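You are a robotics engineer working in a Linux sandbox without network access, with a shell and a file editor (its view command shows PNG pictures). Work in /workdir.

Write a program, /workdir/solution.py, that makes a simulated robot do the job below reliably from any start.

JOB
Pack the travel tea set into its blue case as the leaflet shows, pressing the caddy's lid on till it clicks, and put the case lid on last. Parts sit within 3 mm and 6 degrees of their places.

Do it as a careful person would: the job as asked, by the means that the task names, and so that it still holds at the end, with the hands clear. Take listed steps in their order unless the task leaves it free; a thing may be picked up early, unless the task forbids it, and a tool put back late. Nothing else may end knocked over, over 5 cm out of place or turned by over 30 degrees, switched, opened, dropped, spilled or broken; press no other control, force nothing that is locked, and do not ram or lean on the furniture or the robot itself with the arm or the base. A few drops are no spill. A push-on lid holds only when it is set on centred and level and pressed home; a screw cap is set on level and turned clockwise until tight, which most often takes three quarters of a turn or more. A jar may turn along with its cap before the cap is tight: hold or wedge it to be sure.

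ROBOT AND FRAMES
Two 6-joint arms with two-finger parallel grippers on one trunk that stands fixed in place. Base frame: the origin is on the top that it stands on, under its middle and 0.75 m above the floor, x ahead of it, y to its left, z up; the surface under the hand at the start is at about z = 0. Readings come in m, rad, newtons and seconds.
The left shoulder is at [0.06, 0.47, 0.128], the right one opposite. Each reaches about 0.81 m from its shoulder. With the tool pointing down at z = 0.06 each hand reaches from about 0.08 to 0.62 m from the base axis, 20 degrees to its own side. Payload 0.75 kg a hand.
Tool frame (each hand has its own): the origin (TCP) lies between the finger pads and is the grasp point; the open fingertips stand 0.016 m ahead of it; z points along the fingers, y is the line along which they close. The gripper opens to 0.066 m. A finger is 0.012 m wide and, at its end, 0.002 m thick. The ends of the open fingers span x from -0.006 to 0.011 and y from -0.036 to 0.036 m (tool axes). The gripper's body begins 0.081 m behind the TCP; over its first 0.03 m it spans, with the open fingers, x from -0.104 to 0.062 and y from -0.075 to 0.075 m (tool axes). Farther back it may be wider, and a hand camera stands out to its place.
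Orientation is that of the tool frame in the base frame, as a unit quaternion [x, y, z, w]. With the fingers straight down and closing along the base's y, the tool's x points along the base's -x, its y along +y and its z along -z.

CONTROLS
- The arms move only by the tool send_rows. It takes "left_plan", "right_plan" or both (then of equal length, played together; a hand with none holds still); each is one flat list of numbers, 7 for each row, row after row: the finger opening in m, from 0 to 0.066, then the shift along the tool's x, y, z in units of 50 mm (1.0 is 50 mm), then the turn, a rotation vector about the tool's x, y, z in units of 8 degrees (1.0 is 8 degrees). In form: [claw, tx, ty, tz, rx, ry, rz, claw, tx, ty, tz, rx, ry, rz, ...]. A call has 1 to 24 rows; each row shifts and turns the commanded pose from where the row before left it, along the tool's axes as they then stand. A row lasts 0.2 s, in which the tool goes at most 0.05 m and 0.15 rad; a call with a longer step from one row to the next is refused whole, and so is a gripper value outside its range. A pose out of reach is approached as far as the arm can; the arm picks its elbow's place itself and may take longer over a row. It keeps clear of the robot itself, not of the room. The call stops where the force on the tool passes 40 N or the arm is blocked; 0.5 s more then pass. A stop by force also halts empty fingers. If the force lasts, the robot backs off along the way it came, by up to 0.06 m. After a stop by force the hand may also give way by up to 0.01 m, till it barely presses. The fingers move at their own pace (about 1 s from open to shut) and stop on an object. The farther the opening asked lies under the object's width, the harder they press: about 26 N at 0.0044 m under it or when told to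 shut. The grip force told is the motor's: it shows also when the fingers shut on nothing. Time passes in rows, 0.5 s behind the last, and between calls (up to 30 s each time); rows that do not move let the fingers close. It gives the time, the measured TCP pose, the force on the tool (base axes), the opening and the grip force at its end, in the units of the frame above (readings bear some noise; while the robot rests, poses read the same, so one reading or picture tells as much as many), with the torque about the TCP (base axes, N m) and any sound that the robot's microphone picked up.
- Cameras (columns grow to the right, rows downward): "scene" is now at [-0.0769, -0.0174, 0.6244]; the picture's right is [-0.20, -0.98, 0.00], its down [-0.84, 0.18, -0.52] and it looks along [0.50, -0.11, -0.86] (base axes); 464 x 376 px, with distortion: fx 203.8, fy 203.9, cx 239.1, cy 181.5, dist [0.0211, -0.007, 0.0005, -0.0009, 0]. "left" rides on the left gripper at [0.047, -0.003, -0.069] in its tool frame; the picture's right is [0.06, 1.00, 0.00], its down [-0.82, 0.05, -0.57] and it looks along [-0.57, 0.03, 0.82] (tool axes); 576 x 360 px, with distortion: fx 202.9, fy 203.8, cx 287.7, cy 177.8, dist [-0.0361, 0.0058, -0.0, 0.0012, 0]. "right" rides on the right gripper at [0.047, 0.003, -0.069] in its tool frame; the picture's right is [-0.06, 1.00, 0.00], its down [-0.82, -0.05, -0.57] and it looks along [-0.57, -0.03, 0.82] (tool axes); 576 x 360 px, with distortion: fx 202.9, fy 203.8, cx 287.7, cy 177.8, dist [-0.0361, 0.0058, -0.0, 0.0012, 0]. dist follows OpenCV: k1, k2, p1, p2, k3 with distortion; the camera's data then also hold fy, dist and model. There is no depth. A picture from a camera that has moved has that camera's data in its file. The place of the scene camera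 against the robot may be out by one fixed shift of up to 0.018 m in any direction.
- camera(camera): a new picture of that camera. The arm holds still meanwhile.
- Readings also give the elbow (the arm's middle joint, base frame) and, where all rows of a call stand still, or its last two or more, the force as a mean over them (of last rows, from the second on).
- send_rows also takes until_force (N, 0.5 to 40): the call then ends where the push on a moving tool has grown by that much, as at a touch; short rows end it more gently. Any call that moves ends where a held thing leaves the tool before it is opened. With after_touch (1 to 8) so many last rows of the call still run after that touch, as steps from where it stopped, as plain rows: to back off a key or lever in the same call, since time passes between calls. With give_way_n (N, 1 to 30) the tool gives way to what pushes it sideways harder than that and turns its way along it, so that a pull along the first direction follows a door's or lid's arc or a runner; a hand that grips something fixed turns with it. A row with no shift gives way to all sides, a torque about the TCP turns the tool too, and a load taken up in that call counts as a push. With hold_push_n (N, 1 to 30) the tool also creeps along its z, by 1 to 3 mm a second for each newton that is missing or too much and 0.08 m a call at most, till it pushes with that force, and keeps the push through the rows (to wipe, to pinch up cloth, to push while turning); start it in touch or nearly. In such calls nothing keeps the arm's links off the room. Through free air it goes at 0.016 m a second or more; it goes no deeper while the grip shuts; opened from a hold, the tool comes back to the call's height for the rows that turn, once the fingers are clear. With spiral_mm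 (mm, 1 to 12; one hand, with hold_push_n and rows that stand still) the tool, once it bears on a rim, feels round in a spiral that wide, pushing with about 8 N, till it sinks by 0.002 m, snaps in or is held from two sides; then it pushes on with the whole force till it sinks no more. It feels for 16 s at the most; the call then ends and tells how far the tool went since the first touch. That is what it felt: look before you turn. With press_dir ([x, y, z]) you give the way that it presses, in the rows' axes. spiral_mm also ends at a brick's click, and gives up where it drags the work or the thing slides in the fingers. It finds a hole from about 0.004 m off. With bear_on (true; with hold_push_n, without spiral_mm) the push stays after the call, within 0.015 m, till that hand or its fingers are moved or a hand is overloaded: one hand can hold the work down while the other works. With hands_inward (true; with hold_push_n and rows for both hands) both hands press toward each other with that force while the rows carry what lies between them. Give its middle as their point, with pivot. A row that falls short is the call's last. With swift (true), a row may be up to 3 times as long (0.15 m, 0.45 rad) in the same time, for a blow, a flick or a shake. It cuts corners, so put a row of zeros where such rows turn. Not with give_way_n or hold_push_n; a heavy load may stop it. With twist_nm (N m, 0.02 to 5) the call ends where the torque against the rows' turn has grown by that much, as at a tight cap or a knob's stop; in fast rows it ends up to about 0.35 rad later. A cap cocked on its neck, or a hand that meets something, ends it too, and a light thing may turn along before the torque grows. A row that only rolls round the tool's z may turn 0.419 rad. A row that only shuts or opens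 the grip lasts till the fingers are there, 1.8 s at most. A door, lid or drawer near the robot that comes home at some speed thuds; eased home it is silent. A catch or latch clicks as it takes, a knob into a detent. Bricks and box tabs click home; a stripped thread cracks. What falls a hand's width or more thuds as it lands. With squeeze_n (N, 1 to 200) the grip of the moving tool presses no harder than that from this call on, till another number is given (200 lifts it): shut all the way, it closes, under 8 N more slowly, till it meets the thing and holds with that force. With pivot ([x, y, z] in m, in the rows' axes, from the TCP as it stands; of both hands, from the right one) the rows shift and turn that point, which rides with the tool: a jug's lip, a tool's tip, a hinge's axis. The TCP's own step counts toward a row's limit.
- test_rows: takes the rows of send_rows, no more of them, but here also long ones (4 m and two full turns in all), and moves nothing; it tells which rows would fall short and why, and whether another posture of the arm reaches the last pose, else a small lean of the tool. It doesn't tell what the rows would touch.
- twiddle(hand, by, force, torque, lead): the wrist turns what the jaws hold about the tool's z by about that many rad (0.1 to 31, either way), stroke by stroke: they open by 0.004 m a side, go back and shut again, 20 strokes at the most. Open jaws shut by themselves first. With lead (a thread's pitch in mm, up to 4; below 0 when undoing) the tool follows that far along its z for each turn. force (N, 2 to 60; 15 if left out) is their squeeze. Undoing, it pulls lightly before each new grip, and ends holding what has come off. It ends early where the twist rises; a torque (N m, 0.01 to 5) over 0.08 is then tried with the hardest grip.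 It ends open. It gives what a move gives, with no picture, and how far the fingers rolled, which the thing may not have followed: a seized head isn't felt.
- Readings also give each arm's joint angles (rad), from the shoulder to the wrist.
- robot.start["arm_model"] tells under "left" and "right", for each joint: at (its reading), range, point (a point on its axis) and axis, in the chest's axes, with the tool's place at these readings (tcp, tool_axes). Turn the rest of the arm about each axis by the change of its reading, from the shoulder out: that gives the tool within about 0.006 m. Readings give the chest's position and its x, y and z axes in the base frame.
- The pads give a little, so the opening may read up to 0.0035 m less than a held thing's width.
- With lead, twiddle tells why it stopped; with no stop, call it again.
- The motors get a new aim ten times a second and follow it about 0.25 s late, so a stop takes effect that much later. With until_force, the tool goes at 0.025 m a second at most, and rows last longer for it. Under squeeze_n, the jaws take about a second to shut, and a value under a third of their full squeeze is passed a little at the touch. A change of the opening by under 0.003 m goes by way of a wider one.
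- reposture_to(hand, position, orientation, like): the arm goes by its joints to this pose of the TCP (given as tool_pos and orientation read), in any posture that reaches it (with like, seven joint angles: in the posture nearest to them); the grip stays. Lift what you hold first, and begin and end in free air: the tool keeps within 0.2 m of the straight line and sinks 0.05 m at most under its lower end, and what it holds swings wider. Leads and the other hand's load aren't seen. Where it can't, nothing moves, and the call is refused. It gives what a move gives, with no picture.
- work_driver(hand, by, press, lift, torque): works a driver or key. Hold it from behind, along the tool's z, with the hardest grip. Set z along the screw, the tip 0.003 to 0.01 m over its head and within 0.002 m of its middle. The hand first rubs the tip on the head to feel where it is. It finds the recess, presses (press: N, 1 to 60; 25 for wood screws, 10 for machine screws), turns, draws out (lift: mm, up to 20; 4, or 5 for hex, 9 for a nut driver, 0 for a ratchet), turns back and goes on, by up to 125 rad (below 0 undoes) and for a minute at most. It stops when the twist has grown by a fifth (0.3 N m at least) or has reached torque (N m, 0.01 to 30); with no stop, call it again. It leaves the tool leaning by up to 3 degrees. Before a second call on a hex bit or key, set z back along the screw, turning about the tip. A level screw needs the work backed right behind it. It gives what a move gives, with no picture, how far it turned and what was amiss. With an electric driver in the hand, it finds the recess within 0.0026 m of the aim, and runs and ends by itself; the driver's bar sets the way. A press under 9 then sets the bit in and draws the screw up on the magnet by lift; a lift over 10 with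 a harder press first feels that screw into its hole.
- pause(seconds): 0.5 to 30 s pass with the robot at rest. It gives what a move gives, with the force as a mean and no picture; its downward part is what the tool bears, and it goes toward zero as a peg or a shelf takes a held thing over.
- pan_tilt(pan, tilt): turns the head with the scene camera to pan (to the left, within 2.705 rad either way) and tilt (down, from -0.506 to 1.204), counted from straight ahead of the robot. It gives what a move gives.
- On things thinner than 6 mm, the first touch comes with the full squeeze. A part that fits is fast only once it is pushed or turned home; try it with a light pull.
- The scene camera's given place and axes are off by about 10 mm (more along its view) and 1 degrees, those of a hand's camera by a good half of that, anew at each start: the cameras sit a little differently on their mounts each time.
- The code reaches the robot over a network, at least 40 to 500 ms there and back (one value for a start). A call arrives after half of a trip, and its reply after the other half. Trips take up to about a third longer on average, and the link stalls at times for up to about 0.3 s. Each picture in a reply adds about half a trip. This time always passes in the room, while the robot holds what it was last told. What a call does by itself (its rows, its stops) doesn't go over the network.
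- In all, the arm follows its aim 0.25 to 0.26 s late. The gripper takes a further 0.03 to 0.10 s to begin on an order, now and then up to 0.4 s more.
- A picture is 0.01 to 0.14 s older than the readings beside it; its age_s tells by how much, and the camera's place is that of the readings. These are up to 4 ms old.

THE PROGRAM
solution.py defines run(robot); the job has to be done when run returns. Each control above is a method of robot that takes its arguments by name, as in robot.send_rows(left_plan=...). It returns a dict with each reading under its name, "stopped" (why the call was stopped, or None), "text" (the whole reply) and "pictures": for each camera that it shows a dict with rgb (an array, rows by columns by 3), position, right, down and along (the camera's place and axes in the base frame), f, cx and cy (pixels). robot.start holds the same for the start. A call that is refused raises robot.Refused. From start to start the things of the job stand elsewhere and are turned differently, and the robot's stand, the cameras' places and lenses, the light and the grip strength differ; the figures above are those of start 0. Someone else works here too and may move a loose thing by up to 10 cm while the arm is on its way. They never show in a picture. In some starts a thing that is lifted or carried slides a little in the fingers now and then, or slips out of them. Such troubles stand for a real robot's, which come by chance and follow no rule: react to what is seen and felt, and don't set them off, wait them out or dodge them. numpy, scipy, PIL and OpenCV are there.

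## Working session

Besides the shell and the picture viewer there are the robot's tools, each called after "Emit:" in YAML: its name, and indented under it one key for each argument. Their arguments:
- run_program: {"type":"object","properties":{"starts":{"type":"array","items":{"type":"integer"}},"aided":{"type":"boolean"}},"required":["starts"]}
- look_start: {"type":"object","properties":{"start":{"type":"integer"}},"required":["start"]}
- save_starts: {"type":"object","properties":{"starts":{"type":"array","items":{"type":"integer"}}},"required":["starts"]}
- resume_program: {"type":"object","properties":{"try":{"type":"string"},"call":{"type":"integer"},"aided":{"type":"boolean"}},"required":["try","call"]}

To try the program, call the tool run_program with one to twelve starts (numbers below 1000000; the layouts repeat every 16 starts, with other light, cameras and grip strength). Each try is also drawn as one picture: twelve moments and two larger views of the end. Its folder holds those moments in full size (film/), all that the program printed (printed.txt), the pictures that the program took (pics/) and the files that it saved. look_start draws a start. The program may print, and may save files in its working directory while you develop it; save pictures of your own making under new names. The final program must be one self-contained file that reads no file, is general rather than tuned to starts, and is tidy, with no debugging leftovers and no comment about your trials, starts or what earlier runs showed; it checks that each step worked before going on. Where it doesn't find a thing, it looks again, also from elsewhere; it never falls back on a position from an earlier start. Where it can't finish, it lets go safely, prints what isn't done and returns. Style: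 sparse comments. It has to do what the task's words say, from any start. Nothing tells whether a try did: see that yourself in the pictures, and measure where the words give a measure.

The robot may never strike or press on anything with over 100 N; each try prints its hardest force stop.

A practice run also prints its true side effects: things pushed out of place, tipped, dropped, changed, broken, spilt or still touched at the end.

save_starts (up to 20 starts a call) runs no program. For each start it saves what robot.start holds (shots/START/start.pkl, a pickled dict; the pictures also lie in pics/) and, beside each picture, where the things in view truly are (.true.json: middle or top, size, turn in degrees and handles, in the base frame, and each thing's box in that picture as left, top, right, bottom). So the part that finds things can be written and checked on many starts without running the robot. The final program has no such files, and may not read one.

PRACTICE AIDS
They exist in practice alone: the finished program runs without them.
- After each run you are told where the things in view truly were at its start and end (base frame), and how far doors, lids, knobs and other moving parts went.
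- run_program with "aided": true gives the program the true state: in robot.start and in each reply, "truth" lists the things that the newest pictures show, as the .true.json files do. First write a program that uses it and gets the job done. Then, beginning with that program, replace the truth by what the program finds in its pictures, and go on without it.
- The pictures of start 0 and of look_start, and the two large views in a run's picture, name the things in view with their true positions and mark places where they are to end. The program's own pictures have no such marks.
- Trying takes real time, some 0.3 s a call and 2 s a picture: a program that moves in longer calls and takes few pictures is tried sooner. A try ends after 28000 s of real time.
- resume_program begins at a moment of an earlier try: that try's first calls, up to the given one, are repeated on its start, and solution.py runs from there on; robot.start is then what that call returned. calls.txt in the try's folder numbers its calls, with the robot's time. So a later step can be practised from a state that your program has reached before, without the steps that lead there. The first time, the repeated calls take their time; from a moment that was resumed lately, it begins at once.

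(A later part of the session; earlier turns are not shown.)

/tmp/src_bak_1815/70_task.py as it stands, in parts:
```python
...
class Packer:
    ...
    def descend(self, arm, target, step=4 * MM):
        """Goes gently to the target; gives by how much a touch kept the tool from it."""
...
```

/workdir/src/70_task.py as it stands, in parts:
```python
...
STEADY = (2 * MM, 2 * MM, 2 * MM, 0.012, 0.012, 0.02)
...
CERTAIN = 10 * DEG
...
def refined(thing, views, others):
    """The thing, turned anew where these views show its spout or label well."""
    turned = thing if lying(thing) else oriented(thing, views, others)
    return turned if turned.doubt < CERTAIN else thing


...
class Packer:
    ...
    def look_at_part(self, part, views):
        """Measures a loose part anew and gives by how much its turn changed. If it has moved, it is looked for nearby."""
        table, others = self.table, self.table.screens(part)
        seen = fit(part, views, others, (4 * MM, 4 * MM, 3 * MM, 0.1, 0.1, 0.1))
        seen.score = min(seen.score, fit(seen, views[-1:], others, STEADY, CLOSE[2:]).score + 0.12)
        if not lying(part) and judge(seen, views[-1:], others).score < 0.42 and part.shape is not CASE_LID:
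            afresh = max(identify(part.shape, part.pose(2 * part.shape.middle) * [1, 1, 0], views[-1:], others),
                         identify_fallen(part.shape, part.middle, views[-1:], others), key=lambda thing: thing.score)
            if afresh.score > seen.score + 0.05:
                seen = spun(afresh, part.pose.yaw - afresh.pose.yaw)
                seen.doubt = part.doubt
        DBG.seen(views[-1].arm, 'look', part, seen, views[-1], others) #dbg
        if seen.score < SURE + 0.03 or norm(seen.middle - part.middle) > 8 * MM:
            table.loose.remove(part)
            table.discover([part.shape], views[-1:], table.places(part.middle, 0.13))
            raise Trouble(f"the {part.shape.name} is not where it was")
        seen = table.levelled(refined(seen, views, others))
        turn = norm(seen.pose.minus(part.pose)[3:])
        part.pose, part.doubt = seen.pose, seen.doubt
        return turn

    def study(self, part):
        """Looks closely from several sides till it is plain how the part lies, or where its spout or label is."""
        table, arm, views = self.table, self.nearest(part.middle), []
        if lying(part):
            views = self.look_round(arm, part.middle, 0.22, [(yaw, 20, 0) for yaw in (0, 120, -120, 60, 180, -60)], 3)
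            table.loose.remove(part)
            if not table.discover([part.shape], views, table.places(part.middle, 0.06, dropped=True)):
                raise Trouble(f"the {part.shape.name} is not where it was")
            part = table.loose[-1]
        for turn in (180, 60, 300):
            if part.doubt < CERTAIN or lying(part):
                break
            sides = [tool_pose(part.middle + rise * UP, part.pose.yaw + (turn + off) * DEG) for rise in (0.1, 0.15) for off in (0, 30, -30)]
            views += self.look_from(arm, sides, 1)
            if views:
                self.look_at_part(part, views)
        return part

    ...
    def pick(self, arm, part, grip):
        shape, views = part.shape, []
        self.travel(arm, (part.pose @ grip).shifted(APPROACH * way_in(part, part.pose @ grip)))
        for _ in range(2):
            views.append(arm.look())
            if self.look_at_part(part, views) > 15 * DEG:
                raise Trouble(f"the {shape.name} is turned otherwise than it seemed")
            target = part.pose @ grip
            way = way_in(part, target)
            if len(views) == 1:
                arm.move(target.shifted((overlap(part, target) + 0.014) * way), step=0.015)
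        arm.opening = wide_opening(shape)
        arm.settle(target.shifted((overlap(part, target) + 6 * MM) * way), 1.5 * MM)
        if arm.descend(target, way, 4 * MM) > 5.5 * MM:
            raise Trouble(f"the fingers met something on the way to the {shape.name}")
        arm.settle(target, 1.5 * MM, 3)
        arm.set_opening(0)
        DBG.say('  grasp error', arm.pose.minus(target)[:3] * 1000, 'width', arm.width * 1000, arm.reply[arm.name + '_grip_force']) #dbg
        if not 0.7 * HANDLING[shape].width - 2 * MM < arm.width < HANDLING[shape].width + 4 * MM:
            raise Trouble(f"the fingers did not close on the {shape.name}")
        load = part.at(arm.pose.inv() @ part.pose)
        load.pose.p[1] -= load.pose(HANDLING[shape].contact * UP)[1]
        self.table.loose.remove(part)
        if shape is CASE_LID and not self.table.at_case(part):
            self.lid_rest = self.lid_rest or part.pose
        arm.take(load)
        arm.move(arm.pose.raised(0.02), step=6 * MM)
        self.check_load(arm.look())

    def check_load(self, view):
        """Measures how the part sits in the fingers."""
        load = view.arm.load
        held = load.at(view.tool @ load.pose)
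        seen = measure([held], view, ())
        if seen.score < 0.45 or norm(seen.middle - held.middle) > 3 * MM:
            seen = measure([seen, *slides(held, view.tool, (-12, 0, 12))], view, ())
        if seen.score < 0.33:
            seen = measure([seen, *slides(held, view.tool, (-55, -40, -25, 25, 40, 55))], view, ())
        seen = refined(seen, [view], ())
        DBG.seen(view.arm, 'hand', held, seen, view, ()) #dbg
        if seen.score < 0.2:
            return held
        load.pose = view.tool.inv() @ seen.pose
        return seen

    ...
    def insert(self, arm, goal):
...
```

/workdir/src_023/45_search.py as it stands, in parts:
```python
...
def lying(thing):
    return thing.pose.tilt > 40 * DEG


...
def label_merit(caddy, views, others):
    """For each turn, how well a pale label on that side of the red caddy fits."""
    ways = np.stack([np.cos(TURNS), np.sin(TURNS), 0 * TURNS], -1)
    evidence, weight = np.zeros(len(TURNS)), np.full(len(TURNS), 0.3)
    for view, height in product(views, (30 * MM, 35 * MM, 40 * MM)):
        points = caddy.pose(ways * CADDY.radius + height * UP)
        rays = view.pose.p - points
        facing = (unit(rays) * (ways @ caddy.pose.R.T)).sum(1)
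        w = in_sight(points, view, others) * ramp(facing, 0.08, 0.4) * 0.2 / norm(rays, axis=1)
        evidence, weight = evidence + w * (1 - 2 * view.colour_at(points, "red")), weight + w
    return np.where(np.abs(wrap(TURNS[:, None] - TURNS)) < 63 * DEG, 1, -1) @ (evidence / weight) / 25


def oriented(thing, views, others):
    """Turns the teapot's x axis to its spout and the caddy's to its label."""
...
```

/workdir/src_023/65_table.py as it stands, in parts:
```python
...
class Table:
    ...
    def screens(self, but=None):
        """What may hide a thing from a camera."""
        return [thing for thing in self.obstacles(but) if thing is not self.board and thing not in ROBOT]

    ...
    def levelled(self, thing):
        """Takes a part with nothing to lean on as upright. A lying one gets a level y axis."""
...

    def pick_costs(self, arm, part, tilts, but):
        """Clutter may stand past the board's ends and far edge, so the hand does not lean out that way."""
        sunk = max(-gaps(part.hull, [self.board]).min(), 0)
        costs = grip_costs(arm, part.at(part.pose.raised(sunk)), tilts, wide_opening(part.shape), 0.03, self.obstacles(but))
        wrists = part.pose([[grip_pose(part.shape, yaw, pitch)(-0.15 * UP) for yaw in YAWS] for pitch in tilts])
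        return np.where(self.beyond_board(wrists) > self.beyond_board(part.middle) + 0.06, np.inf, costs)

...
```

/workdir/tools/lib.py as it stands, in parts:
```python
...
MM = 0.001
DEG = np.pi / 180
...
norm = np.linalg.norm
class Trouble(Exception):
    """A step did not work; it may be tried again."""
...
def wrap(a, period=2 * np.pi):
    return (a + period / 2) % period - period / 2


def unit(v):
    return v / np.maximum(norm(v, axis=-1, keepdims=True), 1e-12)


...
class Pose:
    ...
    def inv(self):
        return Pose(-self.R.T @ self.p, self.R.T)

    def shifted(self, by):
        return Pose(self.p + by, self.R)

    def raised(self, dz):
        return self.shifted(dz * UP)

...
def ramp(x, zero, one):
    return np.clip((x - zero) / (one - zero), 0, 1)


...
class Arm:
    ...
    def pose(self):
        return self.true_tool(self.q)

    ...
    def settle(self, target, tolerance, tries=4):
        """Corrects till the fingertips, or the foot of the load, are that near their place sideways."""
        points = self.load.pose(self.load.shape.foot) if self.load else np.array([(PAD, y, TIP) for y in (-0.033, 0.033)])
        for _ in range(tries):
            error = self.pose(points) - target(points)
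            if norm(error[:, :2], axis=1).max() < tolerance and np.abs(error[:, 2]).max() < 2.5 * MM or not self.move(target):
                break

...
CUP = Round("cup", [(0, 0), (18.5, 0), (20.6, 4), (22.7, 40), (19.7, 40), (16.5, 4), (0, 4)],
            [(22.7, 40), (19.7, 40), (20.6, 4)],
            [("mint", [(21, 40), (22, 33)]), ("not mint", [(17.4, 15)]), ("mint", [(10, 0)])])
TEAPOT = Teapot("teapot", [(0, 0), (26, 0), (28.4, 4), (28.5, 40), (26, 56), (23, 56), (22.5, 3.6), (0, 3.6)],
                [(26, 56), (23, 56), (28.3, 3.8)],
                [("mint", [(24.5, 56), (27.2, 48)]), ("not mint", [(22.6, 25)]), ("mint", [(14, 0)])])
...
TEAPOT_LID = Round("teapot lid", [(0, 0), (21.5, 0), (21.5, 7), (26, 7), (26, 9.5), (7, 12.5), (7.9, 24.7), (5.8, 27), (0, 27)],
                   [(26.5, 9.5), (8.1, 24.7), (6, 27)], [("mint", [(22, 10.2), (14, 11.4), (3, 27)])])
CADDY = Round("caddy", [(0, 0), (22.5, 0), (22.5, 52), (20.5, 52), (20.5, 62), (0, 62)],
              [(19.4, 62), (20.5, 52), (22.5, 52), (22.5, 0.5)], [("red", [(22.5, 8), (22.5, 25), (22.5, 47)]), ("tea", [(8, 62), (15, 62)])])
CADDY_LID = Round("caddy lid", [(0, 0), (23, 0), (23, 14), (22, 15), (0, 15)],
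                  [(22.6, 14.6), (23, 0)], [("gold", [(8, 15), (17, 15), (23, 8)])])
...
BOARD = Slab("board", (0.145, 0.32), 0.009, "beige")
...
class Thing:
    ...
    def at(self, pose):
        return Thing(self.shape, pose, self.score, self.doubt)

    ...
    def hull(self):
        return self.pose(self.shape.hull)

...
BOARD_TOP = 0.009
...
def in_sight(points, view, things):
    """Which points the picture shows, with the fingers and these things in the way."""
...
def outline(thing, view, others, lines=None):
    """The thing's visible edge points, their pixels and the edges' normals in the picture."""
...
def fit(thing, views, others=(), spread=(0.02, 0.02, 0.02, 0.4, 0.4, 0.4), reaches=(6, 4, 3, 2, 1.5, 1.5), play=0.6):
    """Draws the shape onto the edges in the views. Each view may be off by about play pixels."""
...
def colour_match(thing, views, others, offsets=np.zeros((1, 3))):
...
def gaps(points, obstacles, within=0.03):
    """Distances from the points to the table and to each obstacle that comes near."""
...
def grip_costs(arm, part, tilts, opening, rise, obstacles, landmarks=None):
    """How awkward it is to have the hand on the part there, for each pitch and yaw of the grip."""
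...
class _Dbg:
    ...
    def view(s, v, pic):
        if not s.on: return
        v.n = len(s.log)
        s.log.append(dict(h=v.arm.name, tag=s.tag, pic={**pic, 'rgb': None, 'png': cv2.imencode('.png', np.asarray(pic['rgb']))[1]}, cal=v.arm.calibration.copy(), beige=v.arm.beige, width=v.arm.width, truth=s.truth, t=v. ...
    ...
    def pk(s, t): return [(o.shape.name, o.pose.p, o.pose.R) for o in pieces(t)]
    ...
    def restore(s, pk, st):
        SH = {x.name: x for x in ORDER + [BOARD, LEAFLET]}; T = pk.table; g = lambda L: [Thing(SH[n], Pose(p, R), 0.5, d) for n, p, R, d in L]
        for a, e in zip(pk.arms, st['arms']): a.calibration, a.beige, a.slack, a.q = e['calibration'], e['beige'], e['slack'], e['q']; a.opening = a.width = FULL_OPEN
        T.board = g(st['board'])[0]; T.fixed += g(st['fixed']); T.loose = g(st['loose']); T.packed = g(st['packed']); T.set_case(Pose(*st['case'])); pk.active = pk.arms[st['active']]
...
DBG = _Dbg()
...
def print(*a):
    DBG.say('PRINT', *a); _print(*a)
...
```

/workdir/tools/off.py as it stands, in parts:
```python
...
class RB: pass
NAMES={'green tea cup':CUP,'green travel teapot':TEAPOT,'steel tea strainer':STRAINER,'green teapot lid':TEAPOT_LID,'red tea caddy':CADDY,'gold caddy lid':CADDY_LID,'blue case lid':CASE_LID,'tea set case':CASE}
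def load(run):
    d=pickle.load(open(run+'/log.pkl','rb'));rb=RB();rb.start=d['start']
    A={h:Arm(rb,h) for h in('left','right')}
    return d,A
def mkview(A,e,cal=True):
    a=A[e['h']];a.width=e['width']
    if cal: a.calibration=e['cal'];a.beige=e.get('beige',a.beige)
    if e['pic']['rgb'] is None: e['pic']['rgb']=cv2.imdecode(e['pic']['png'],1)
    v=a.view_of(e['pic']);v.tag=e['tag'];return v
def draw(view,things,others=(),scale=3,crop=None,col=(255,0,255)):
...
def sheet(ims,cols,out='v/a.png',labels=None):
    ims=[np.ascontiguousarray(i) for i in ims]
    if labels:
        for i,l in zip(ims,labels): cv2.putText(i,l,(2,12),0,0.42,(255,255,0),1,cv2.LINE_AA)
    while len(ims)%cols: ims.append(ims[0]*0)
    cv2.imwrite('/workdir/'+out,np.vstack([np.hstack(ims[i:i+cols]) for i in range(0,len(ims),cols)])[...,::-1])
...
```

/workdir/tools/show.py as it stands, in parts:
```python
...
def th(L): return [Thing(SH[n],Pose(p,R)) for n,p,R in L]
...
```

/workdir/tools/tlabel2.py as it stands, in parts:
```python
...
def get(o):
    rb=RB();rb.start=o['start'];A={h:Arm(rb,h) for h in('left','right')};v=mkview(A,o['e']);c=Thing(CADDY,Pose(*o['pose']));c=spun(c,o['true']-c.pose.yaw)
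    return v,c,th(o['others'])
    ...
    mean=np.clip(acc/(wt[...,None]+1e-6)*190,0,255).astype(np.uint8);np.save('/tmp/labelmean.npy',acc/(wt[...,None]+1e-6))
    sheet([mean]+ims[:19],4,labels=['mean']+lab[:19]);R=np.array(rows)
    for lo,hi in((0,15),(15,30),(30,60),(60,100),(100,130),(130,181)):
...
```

View /workdir/v/a.png

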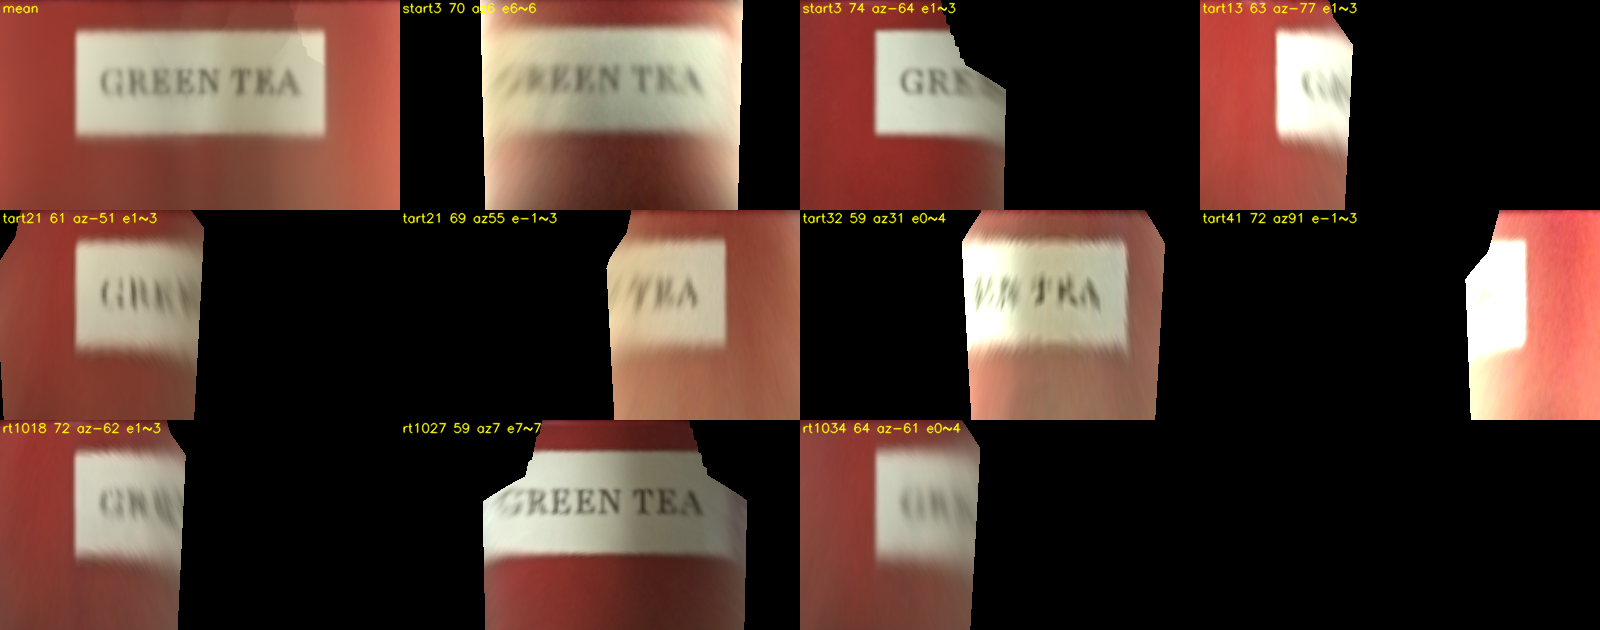

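```bash
cd /workdir && python3 - <<'EOF'
def sub(f,a,b):
    s=open(f).read();assert s.count(a)==1,(f,a,s.count(a));open(f,'w').write(s.replace(a,b))
sub('src/45_search.py','(evidence / weight) / 25','(evidence / weight) / 45')
sub('src/70_task.py','''    """The thing, turned anew where these views show its spout or label well."""
    turned = thing if lying(thing) else oriented(thing, views, others)
    return turned if turned.doubt < CERTAIN else thing
''','''    """The thing, turned anew where these views show its spout or label well. If that is far from what was known, it is in doubt."""
    turned = thing if lying(thing) else oriented(thing, views, others)
    if turned.doubt >= CERTAIN:
        return thing
    if thing.doubt < CERTAIN and abs(wrap(turned.pose.yaw - thing.pose.yaw)) > 2 * CERTAIN:
        turned.doubt = np.pi
    return turned
''')
sub('src/70_task.py','''        seen = refined(seen, [view], ())
''','''        turned = refined(seen, [view], self.table.screens())
        seen = turned if turned.doubt < CERTAIN else seen
''')
sub('src/70_task.py','''        load.pose = view.tool.inv() @ seen.pose
''','''        load.pose, load.doubt = view.tool.inv() @ seen.pose, seen.doubt
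''')
sub('src/70_task.py','for turn in (180, 60, 300):','for turn in (120, 240, 0):')
sub('src/70_task.py','''        part.pose, part.doubt = seen.pose, seen.doubt
        return turn''','''        sight = views[-1].pose.p - seen.middle
        part.pose, part.doubt = seen.pose.shifted(sight / sight[2] * max(table.sunk(seen) - 2 * MM, 0)), seen.doubt
        return turn''')
sub('src/65_table.py','''    def pick_costs(self, arm, part, tilts, but):''','''    def sunk(self, thing):
        """How deep the thing seems to reach into the board or the table."""
        on_board = (np.abs(self.board.pose.inv()(thing.hull)[:, :2]) < BOARD.half - 8 * MM).all(1)
        return max((on_board * BOARD_TOP - thing.hull[:, 2]).max(), 0)

    def pick_costs(self, arm, part, tilts, but):''')
sub('src/65_table.py','''        sunk = max(-gaps(part.hull, [self.board]).min(), 0)
        costs = grip_costs(arm, part.at(part.pose.raised(sunk)),''','''        costs = grip_costs(arm, part.at(part.pose.raised(self.sunk(part))),''')
EOF
sed -i 's/^    sheet(\[mean\]/    0 and sheet([mean]/;s/;R=np.array(rows)$/\n    R=np.array(rows)/' tools/tlabel2.py; python3 tools/tlabel2.py
cat > tools/tsunk.py <<'EOF'
import sys;sys.path.insert(0,'/workdir/tools')
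from show import *
np.set_printoptions(precision=1,suppress=True,linewidth=200,floatmode='fixed')
S={}
for r in sorted(sum([glob.glob('/workdir/runs/'+p+'*') for p in sys.argv[1:]],[])):
    if not os.path.exists(r+'/log.pkl'): continue
    d,A=load(r)
    if not d['states']: continue
    rb=RB();rb.start=d['start'];pk=Packer(rb);DBG.restore(pk,d['states'][min(d['states'])]);T=pk.table;T.loose=[]
    F=d['fits']
    for f,g in zip(F,F[1:]):
        if f['what']=='look' and g['what']=='hand':
            t=T.levelled(th(f['after'])[0]);on=(np.abs(T.board.pose.inv()(t.hull)[:,:2])<BOARD.half-8*MM).all(1)
            s=(on*BOARD_TOP-t.hull[:,2]).max()*1000;S.setdefault(t.shape.name,[]).append(s)
            if s>3.5: print(r[-14:],f['n'],t.shape.name,'%.1f'%s,'tilt %.0f'%(t.pose.tilt/DEG),t.pose.p*1000)
for k,v in S.items(): print(k,len(v),np.percentile(v,[2,10,50,90,98,100]))
EOF
python3 tools/tsunk.py 016 019 020 022 024
```

```text
0 15 16 certain 8 mean 7.0 sd 1.9 [ 5.0  5.0 10.0 10.0]
15 30 8 certain 0
30 60 109 certain 70 mean -0.2 sd 1.0 [-2.0 -2.0  2.0  2.0]
60 100 165 certain 116 mean -1.2 sd 0.9 [-4.0 -3.0  1.0  2.0]
100 130 17 certain 0
130 181 13 certain 0
belief at set [-147.4   -2.3   -1.8   -1.0   -0.8   -0.5   -0.3   -0.3   -0.3   -0.3   -0.2   -0.2   -0.2   -0.1   -0.0    0.0    0.0    0.1    0.1    0.1    0.1    0.2    0.2    0.5    0.6    0.7    0.7    0.7
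    0.9    0.9    1.0    1.1    1.2    1.2    1.3    1.4    1.5    1.6    1.8    1.8    1.9    1.9    2.4    2.7    5.5]
ns/019_start29 98 caddy lid 4.0 tilt 0 [205.8 -81.7   5.0]
ns/019_start35 35 strainer 5.2 tilt 0 [386.4 129.5   3.8]
ns/019_start40 21 strainer 4.8 tilt 0 [392.0 174.9   4.2]
ns/019_start40 99 caddy lid 5.5 tilt 0 [224.6  12.1   3.5]
ns/020_start56 27 strainer 6.8 tilt 0 [388.8 156.7   2.2]
/024_start1032 60 caddy 4.3 tilt 85 [138.0 189.6  18.1]
/024_start1032 72 caddy lid 4.1 tilt 0 [225.5  13.4   4.9]
teapot 48 [-1.2 -0.8 -0.6 -0.2  0.0  0.0]
strainer 44 [-4.9 -0.8 -0.4  0.3  5.4  6.8]
teapot lid 46 [-66.7   0.5   1.1   1.8   2.2   2.6]
cup 127 [-0.5 -0.2  0.4  0.8  1.1  1.2]
caddy 38 [-6.4 -0.7  0.7  1.6  3.0  4.3]
caddy lid 32 [-2.1 -1.1  0.5  1.7  4.6  5.5]
case lid 42 [-18.6  -1.2  -0.5   1.2   1.6   1.9]
```

```bash
cd /workdir && python3 - <<'EOF'
def sub(f,a,b):
    s=open(f).read();assert s.count(a)==1,(f,a,s.count(a));open(f,'w').write(s.replace(a,b))
sub('src/45_search.py','(evidence / weight) / 45','(evidence / weight) / 25')
sub('src/45_search.py','''        rays = view.pose.p - points
        facing = (unit(rays) * (ways @ caddy.pose.R.T)).sum(1)
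        w = in_sight(points, view, others) * ramp(facing, 0.08, 0.4) * 0.2 / norm(rays, axis=1)
''','''        rays = (view.pose.p - points) @ caddy.pose.R
        facing, frontal = ((unit(r) * ways).sum(1) for r in (rays, rays * [1, 1, 0]))
        w = in_sight(points, view, others) * ramp(facing, 0.08, 0.4) * ramp(frontal, 0.45, 0.6) * 0.2 / norm(rays, axis=1)
''')
sub('src/70_task.py','table.sunk(seen) - 2 * MM','table.sunk(seen) - 1.5 * MM')
EOF
python3 tools/tlabel2.py | head -6
cat > tools/tlabel3.py <<'EOF'
# label and spout from the survey views of logged runs
import sys;sys.path.insert(0,'/workdir/tools')
from show import *
from multiprocessing import Pool
def one(r):
    d,A=load(r)
    if not d['states']: return ''
    st=d['states'][min(d['states'])];rb=RB();rb.start=d['start'];pk=Packer(rb);DBG.restore(pk,st);T=pk.table
    A={a.name:a for a in pk.arms};n=min(f['n'] for f in d['fits']);V=[mkview(A,e,False) for e in d['log'][:min(n,14)]];out=r[-9:]
    for t in T.loose:
        if t.shape in(CADDY,TEAPOT) and not lying(t):
            tr=[x for e in d['log'][:14] for x in e['truth'] or [] if NAMES.get(x['name']) is t.shape]
            if not tr: continue
            o=oriented(t,V,T.screens(t));true=(tr[0]['yaw']-90*(t.shape is CADDY))*DEG
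            out+=' %s old %.0f~%.0f new %.0f~%.0f'%(t.shape.name[:3],wrap(t.pose.yaw-true)/DEG,t.doubt/DEG,wrap(o.pose.yaw-true)/DEG,o.doubt/DEG) if t.shape is CADDY else ' (pot %.0f~%.0f)'%(wrap(o.pose.yaw-true)/DEG,o.doubt/DEG)
    return out
R=[r for r in sorted(sum([glob.glob('/workdir/runs/'+p+'*') for p in sys.argv[1:]],[])) if os.path.exists(r+'/log.pkl')]
print(' |'.join(Pool(2).map(one,R)))
EOF
python3 tools/tlabel3.py 019 020 022 024
```

```text
0 15 16 certain 0
15 30 8 certain 0
30 60 109 certain 71 mean -0.4 sd 1.1 [-2.0 -2.0  2.0  5.0]
60 100 165 certain 120 mean -1.0 sd 1.1 [-4.0 -4.0  2.0  2.0]
100 130 17 certain 0
130 181 13 certain 0
9_start29 cad old -1~3 new -0~3 (pot -0~4) |9_start30 cad old 4~6 new 51~51 (pot -1~2) |9_start31 cad old 0~4 new -2~4 (pot -1~10) |9_start33 cad old -1~3 new 0~3 (pot -1~4) |9_start35 cad old 7~9 new 2~5 (pot -2~6) |9_start37 cad old 1~3 new 1~4 (pot -2~4) |9_start38 cad old 1~4 new 0~5 (pot -1~4) |9_start40 (pot -1~4) |0_start39 cad old 1~4 new 1~4 (pot 1~2) |0_start41 cad old -1~6 new -1~6 (pot -0~4) |0_start42 cad old 1~4 new 1~4 (pot -3~4) |0_start43 (pot 2~4) cad old -2~5 new 0~4 |0_start44 cad old 30~33 new 4~6 (pot 6~10) |0_start50 cad old 0~3 new 1~3 (pot 15~12) |0_start52 cad old 1~3 new -0~3 (pot -1~2) |0_start56 (pot -1~4) |start1008 (pot -2~4) cad old -0~4 new -0~4 |start1012 cad old -0~4 new -0~4 (pot -1~2) |start1014 cad old 0~5 new 0~4 (pot -1~2) |start1015 cad old 1~4 new 3~6 (pot -1~6) |2_start20 cad old 0~4 new 0~4 (pot -1~4) |2_start21 cad old -0~4 new -0~4 (pot -1~4) |2_start42 cad old 1~4 new 1~4 (pot -1~4) |2_start52 cad old -0~4 new -0~4 (pot -1~4) |start1018 cad old 0~5 new 1~5 (pot -3~4) |start1025 cad old 0~2 new 0~2 (pot -1~4) |start1027 cad old 8~10 new 4~4 (pot -2~6) |start1029 cad old 1~3 new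 -0~3 (pot -1~2) |start1030 cad old 2~5 new 1~5 (pot -1~2) |start1032 (pot -2~2) |start1034 cad old 1~6 new 1~4 (pot -3~2) |start1035 cad old -1~4 new 1~4 (pot -1~2)
```

```bash
cd /workdir && python3 - <<'EOF'
def sub(f,a,b):
    s=open(f).read();assert s.count(a)==1,(f,a,s.count(a));open(f,'w').write(s.replace(a,b))
sub('src/70_task.py','''            if part.doubt < CERTAIN or lying(part):
''','''            if lying(part) or part.doubt < CERTAIN and (views or part.shape is not CADDY):
''')
EOF
cat > tools/twatch.py <<'EOF'
import sys;sys.path.insert(0,'/workdir/tools')
from show import *
ims=[];lab=[]
for r in sorted(sum([glob.glob('/workdir/runs/'+p+'*') for p in sys.argv[1:]],[])):
    if not os.path.exists(r+'/log.pkl'): continue
    d,A=load(r);F=d['fits'];k=[i for i,f in enumerate(F) if f['what']=='watch']
    if not k: continue
    f,g=F[k[0]],F[k[0]+1];v=mkview(A,d['log'][f['n']]);W=th(g['after']);lid=th(f['after']);out=r[-9:]
    for t in W[1:]:
        if t.shape not in(TEAPOT,TEAPOT_LID,CUP,CADDY_LID,CADDY): continue
        oth=[o for o in W if o is not t]+lid;s=fit(t,[v],oth,STEADY,(2,1.5,1.5),play=0.01)
        out+=' %s n%d s%.2f c%.2f d%.1f|'%(t.shape.name[::3],len(outline(t,v,oth)[0]),s.score,colour_match(t,[v],oth)[0],norm(s.middle-t.middle)*1000)
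    print(out);ims.append(draw(v,W+lid,scale=2)[::-1,::-1][300:700,336:816]);lab.append(r[-9:])
sheet(ims[:4],4,labels=lab)
EOF
python3 tools/twatch.py 024
```

```text
start1018 tp n64 s0.40 c0.80 d1.5| tp d n65 s0.37 c0.59 d0.8| c n92 s0.43 c0.27 d0.5| c n93 s0.44 c0.65 d1.1| c n93 s0.45 c0.41 d0.7| c n91 s0.37 c0.37 d0.7| cd n35 s0.49 c0.73 d0.9| cdl n69 s0.43 c0.14 d0.4|
start1025 tp n62 s0.41 c0.82 d1.3| tp d n110 s0.34 c0.62 d0.7| c n92 s0.31 c0.40 d0.9| c n94 s0.32 c0.72 d0.7| c n92 s0.40 c0.58 d0.6| c n90 s0.22 c0.47 d1.0| cd n38 s0.48 c0.58 d1.5| cdl n69 s0.48 c0.13 d1.2|
start1027 tp n62 s0.44 c0.80 d1.2| tp d n112 s0.37 c0.69 d1.3| c n92 s0.40 c0.39 d0.7| c n94 s0.47 c0.72 d1.5| c n94 s0.50 c0.53 d0.5| c n91 s0.44 c0.54 d0.3| cd n36 s0.54 c0.72 d0.8| cdl n69 s0.54 c0.11 d0.4|
start1029 tp n57 s0.45 c0.80 d1.2| tp d n99 s0.38 c0.63 d0.7| c n92 s0.38 c0.32 d0.9| c n94 s0.47 c0.73 d1.0| c n92 s0.49 c0.60 d0.6| c n50 s0.39 c0.53 d0.6| cd n37 s0.51 c0.71 d0.7| cdl n69 s0.56 c0.12 d0.3|
start1030 tp n63 s0.43 c0.85 d0.9| tp d n105 s0.40 c0.69 d1.0| c n92 s0.38 c0.33 d0.4| c n94 s0.48 c0.71 d1.3| c n92 s0.41 c0.62 d0.8| c n91 s0.37 c0.53 d0.4| cd n34 s0.47 c0.69 d1.4| cdl n69 s0.54 c0.13 d0.7|
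start1032 tp n58 s0.37 c0.74 d1.6| tp d n103 s0.28 c0.51 d0.8| c n92 s0.38 c0.40 d1.5| c n93 s0.39 c0.70 d0.9| c n93 s0.42 c0.48 d0.6| c n90 s0.27 c0.32 d1.3| cd n39 s0.50 c0.67 d0.8| cdl n69 s0.59 c0.13 d0.4|
start1034 tp n63 s0.42 c0.82 d1.2| tp d n90 s0.30 c0.68 d0.9| c n92 s0.41 c0.35 d0.9| c n92 s0.42 c0.71 d1.0| c n93 s0.45 c0.52 d0.5| c n91 s0.38 c0.40 d0.8| cd n35 s0.53 c0.72 d1.1| cdl n69 s0.53 c0.14 d0.5|
start1035 tp n61 s0.38 c0.59 d1.4| tp d n60 s0.33 c0.28 d0.6| c n92 s0.38 c0.33 d1.1| c n93 s0.39 c0.66 d0.5| c n92 s0.37 c0.46 d1.0| c n90 s0.39 c0.36 d0.5| cd n36 s0.51 c0.50 d0.8| cdl n69 s0.50 c0.12 d0.8|
```

View /workdir/v/a.png

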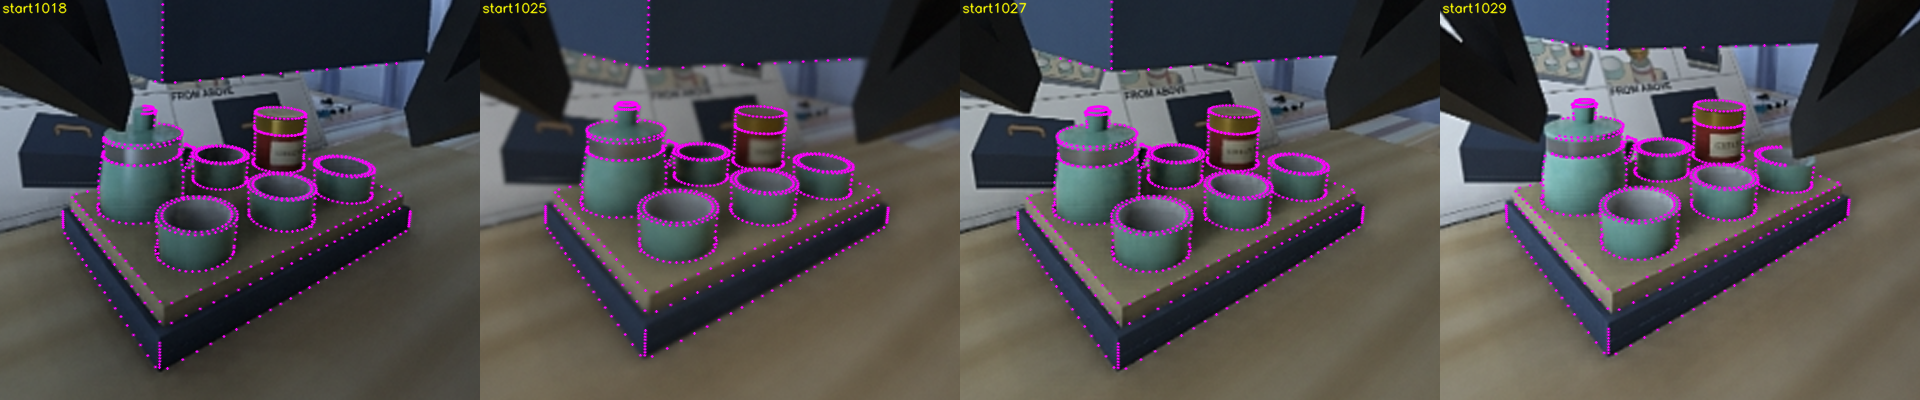

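```bash
cd /workdir && python3 - <<'EOF'
def sub(f,a,b):
    s=open(f).read();assert s.count(a)==1,(f,a,s.count(a));open(f,'w').write(s.replace(a,b))
sub('src/70_task.py','''        if arm.descend(target, way, 4 * MM) > 5.5 * MM:
            raise Trouble(f"the fingers met something on the way to the {shape.name}")
        arm.settle(target, 1.5 * MM, 3)
''','''        left = arm.descend(target, way, 4 * MM)
        if left > 5.5 * MM:
            raise Trouble(f"the fingers met something on the way to the {shape.name}")
        arm.settle(target.shifted(max(left, 0) * way), 1.5 * MM, 3)
''')
EOF
python3 tools/build.py dev && python3 tools/undef.py
```

```text
unused globals ['_', 'Handling', 'Post']
unused methods ['restore']
unknown attrs set()
```

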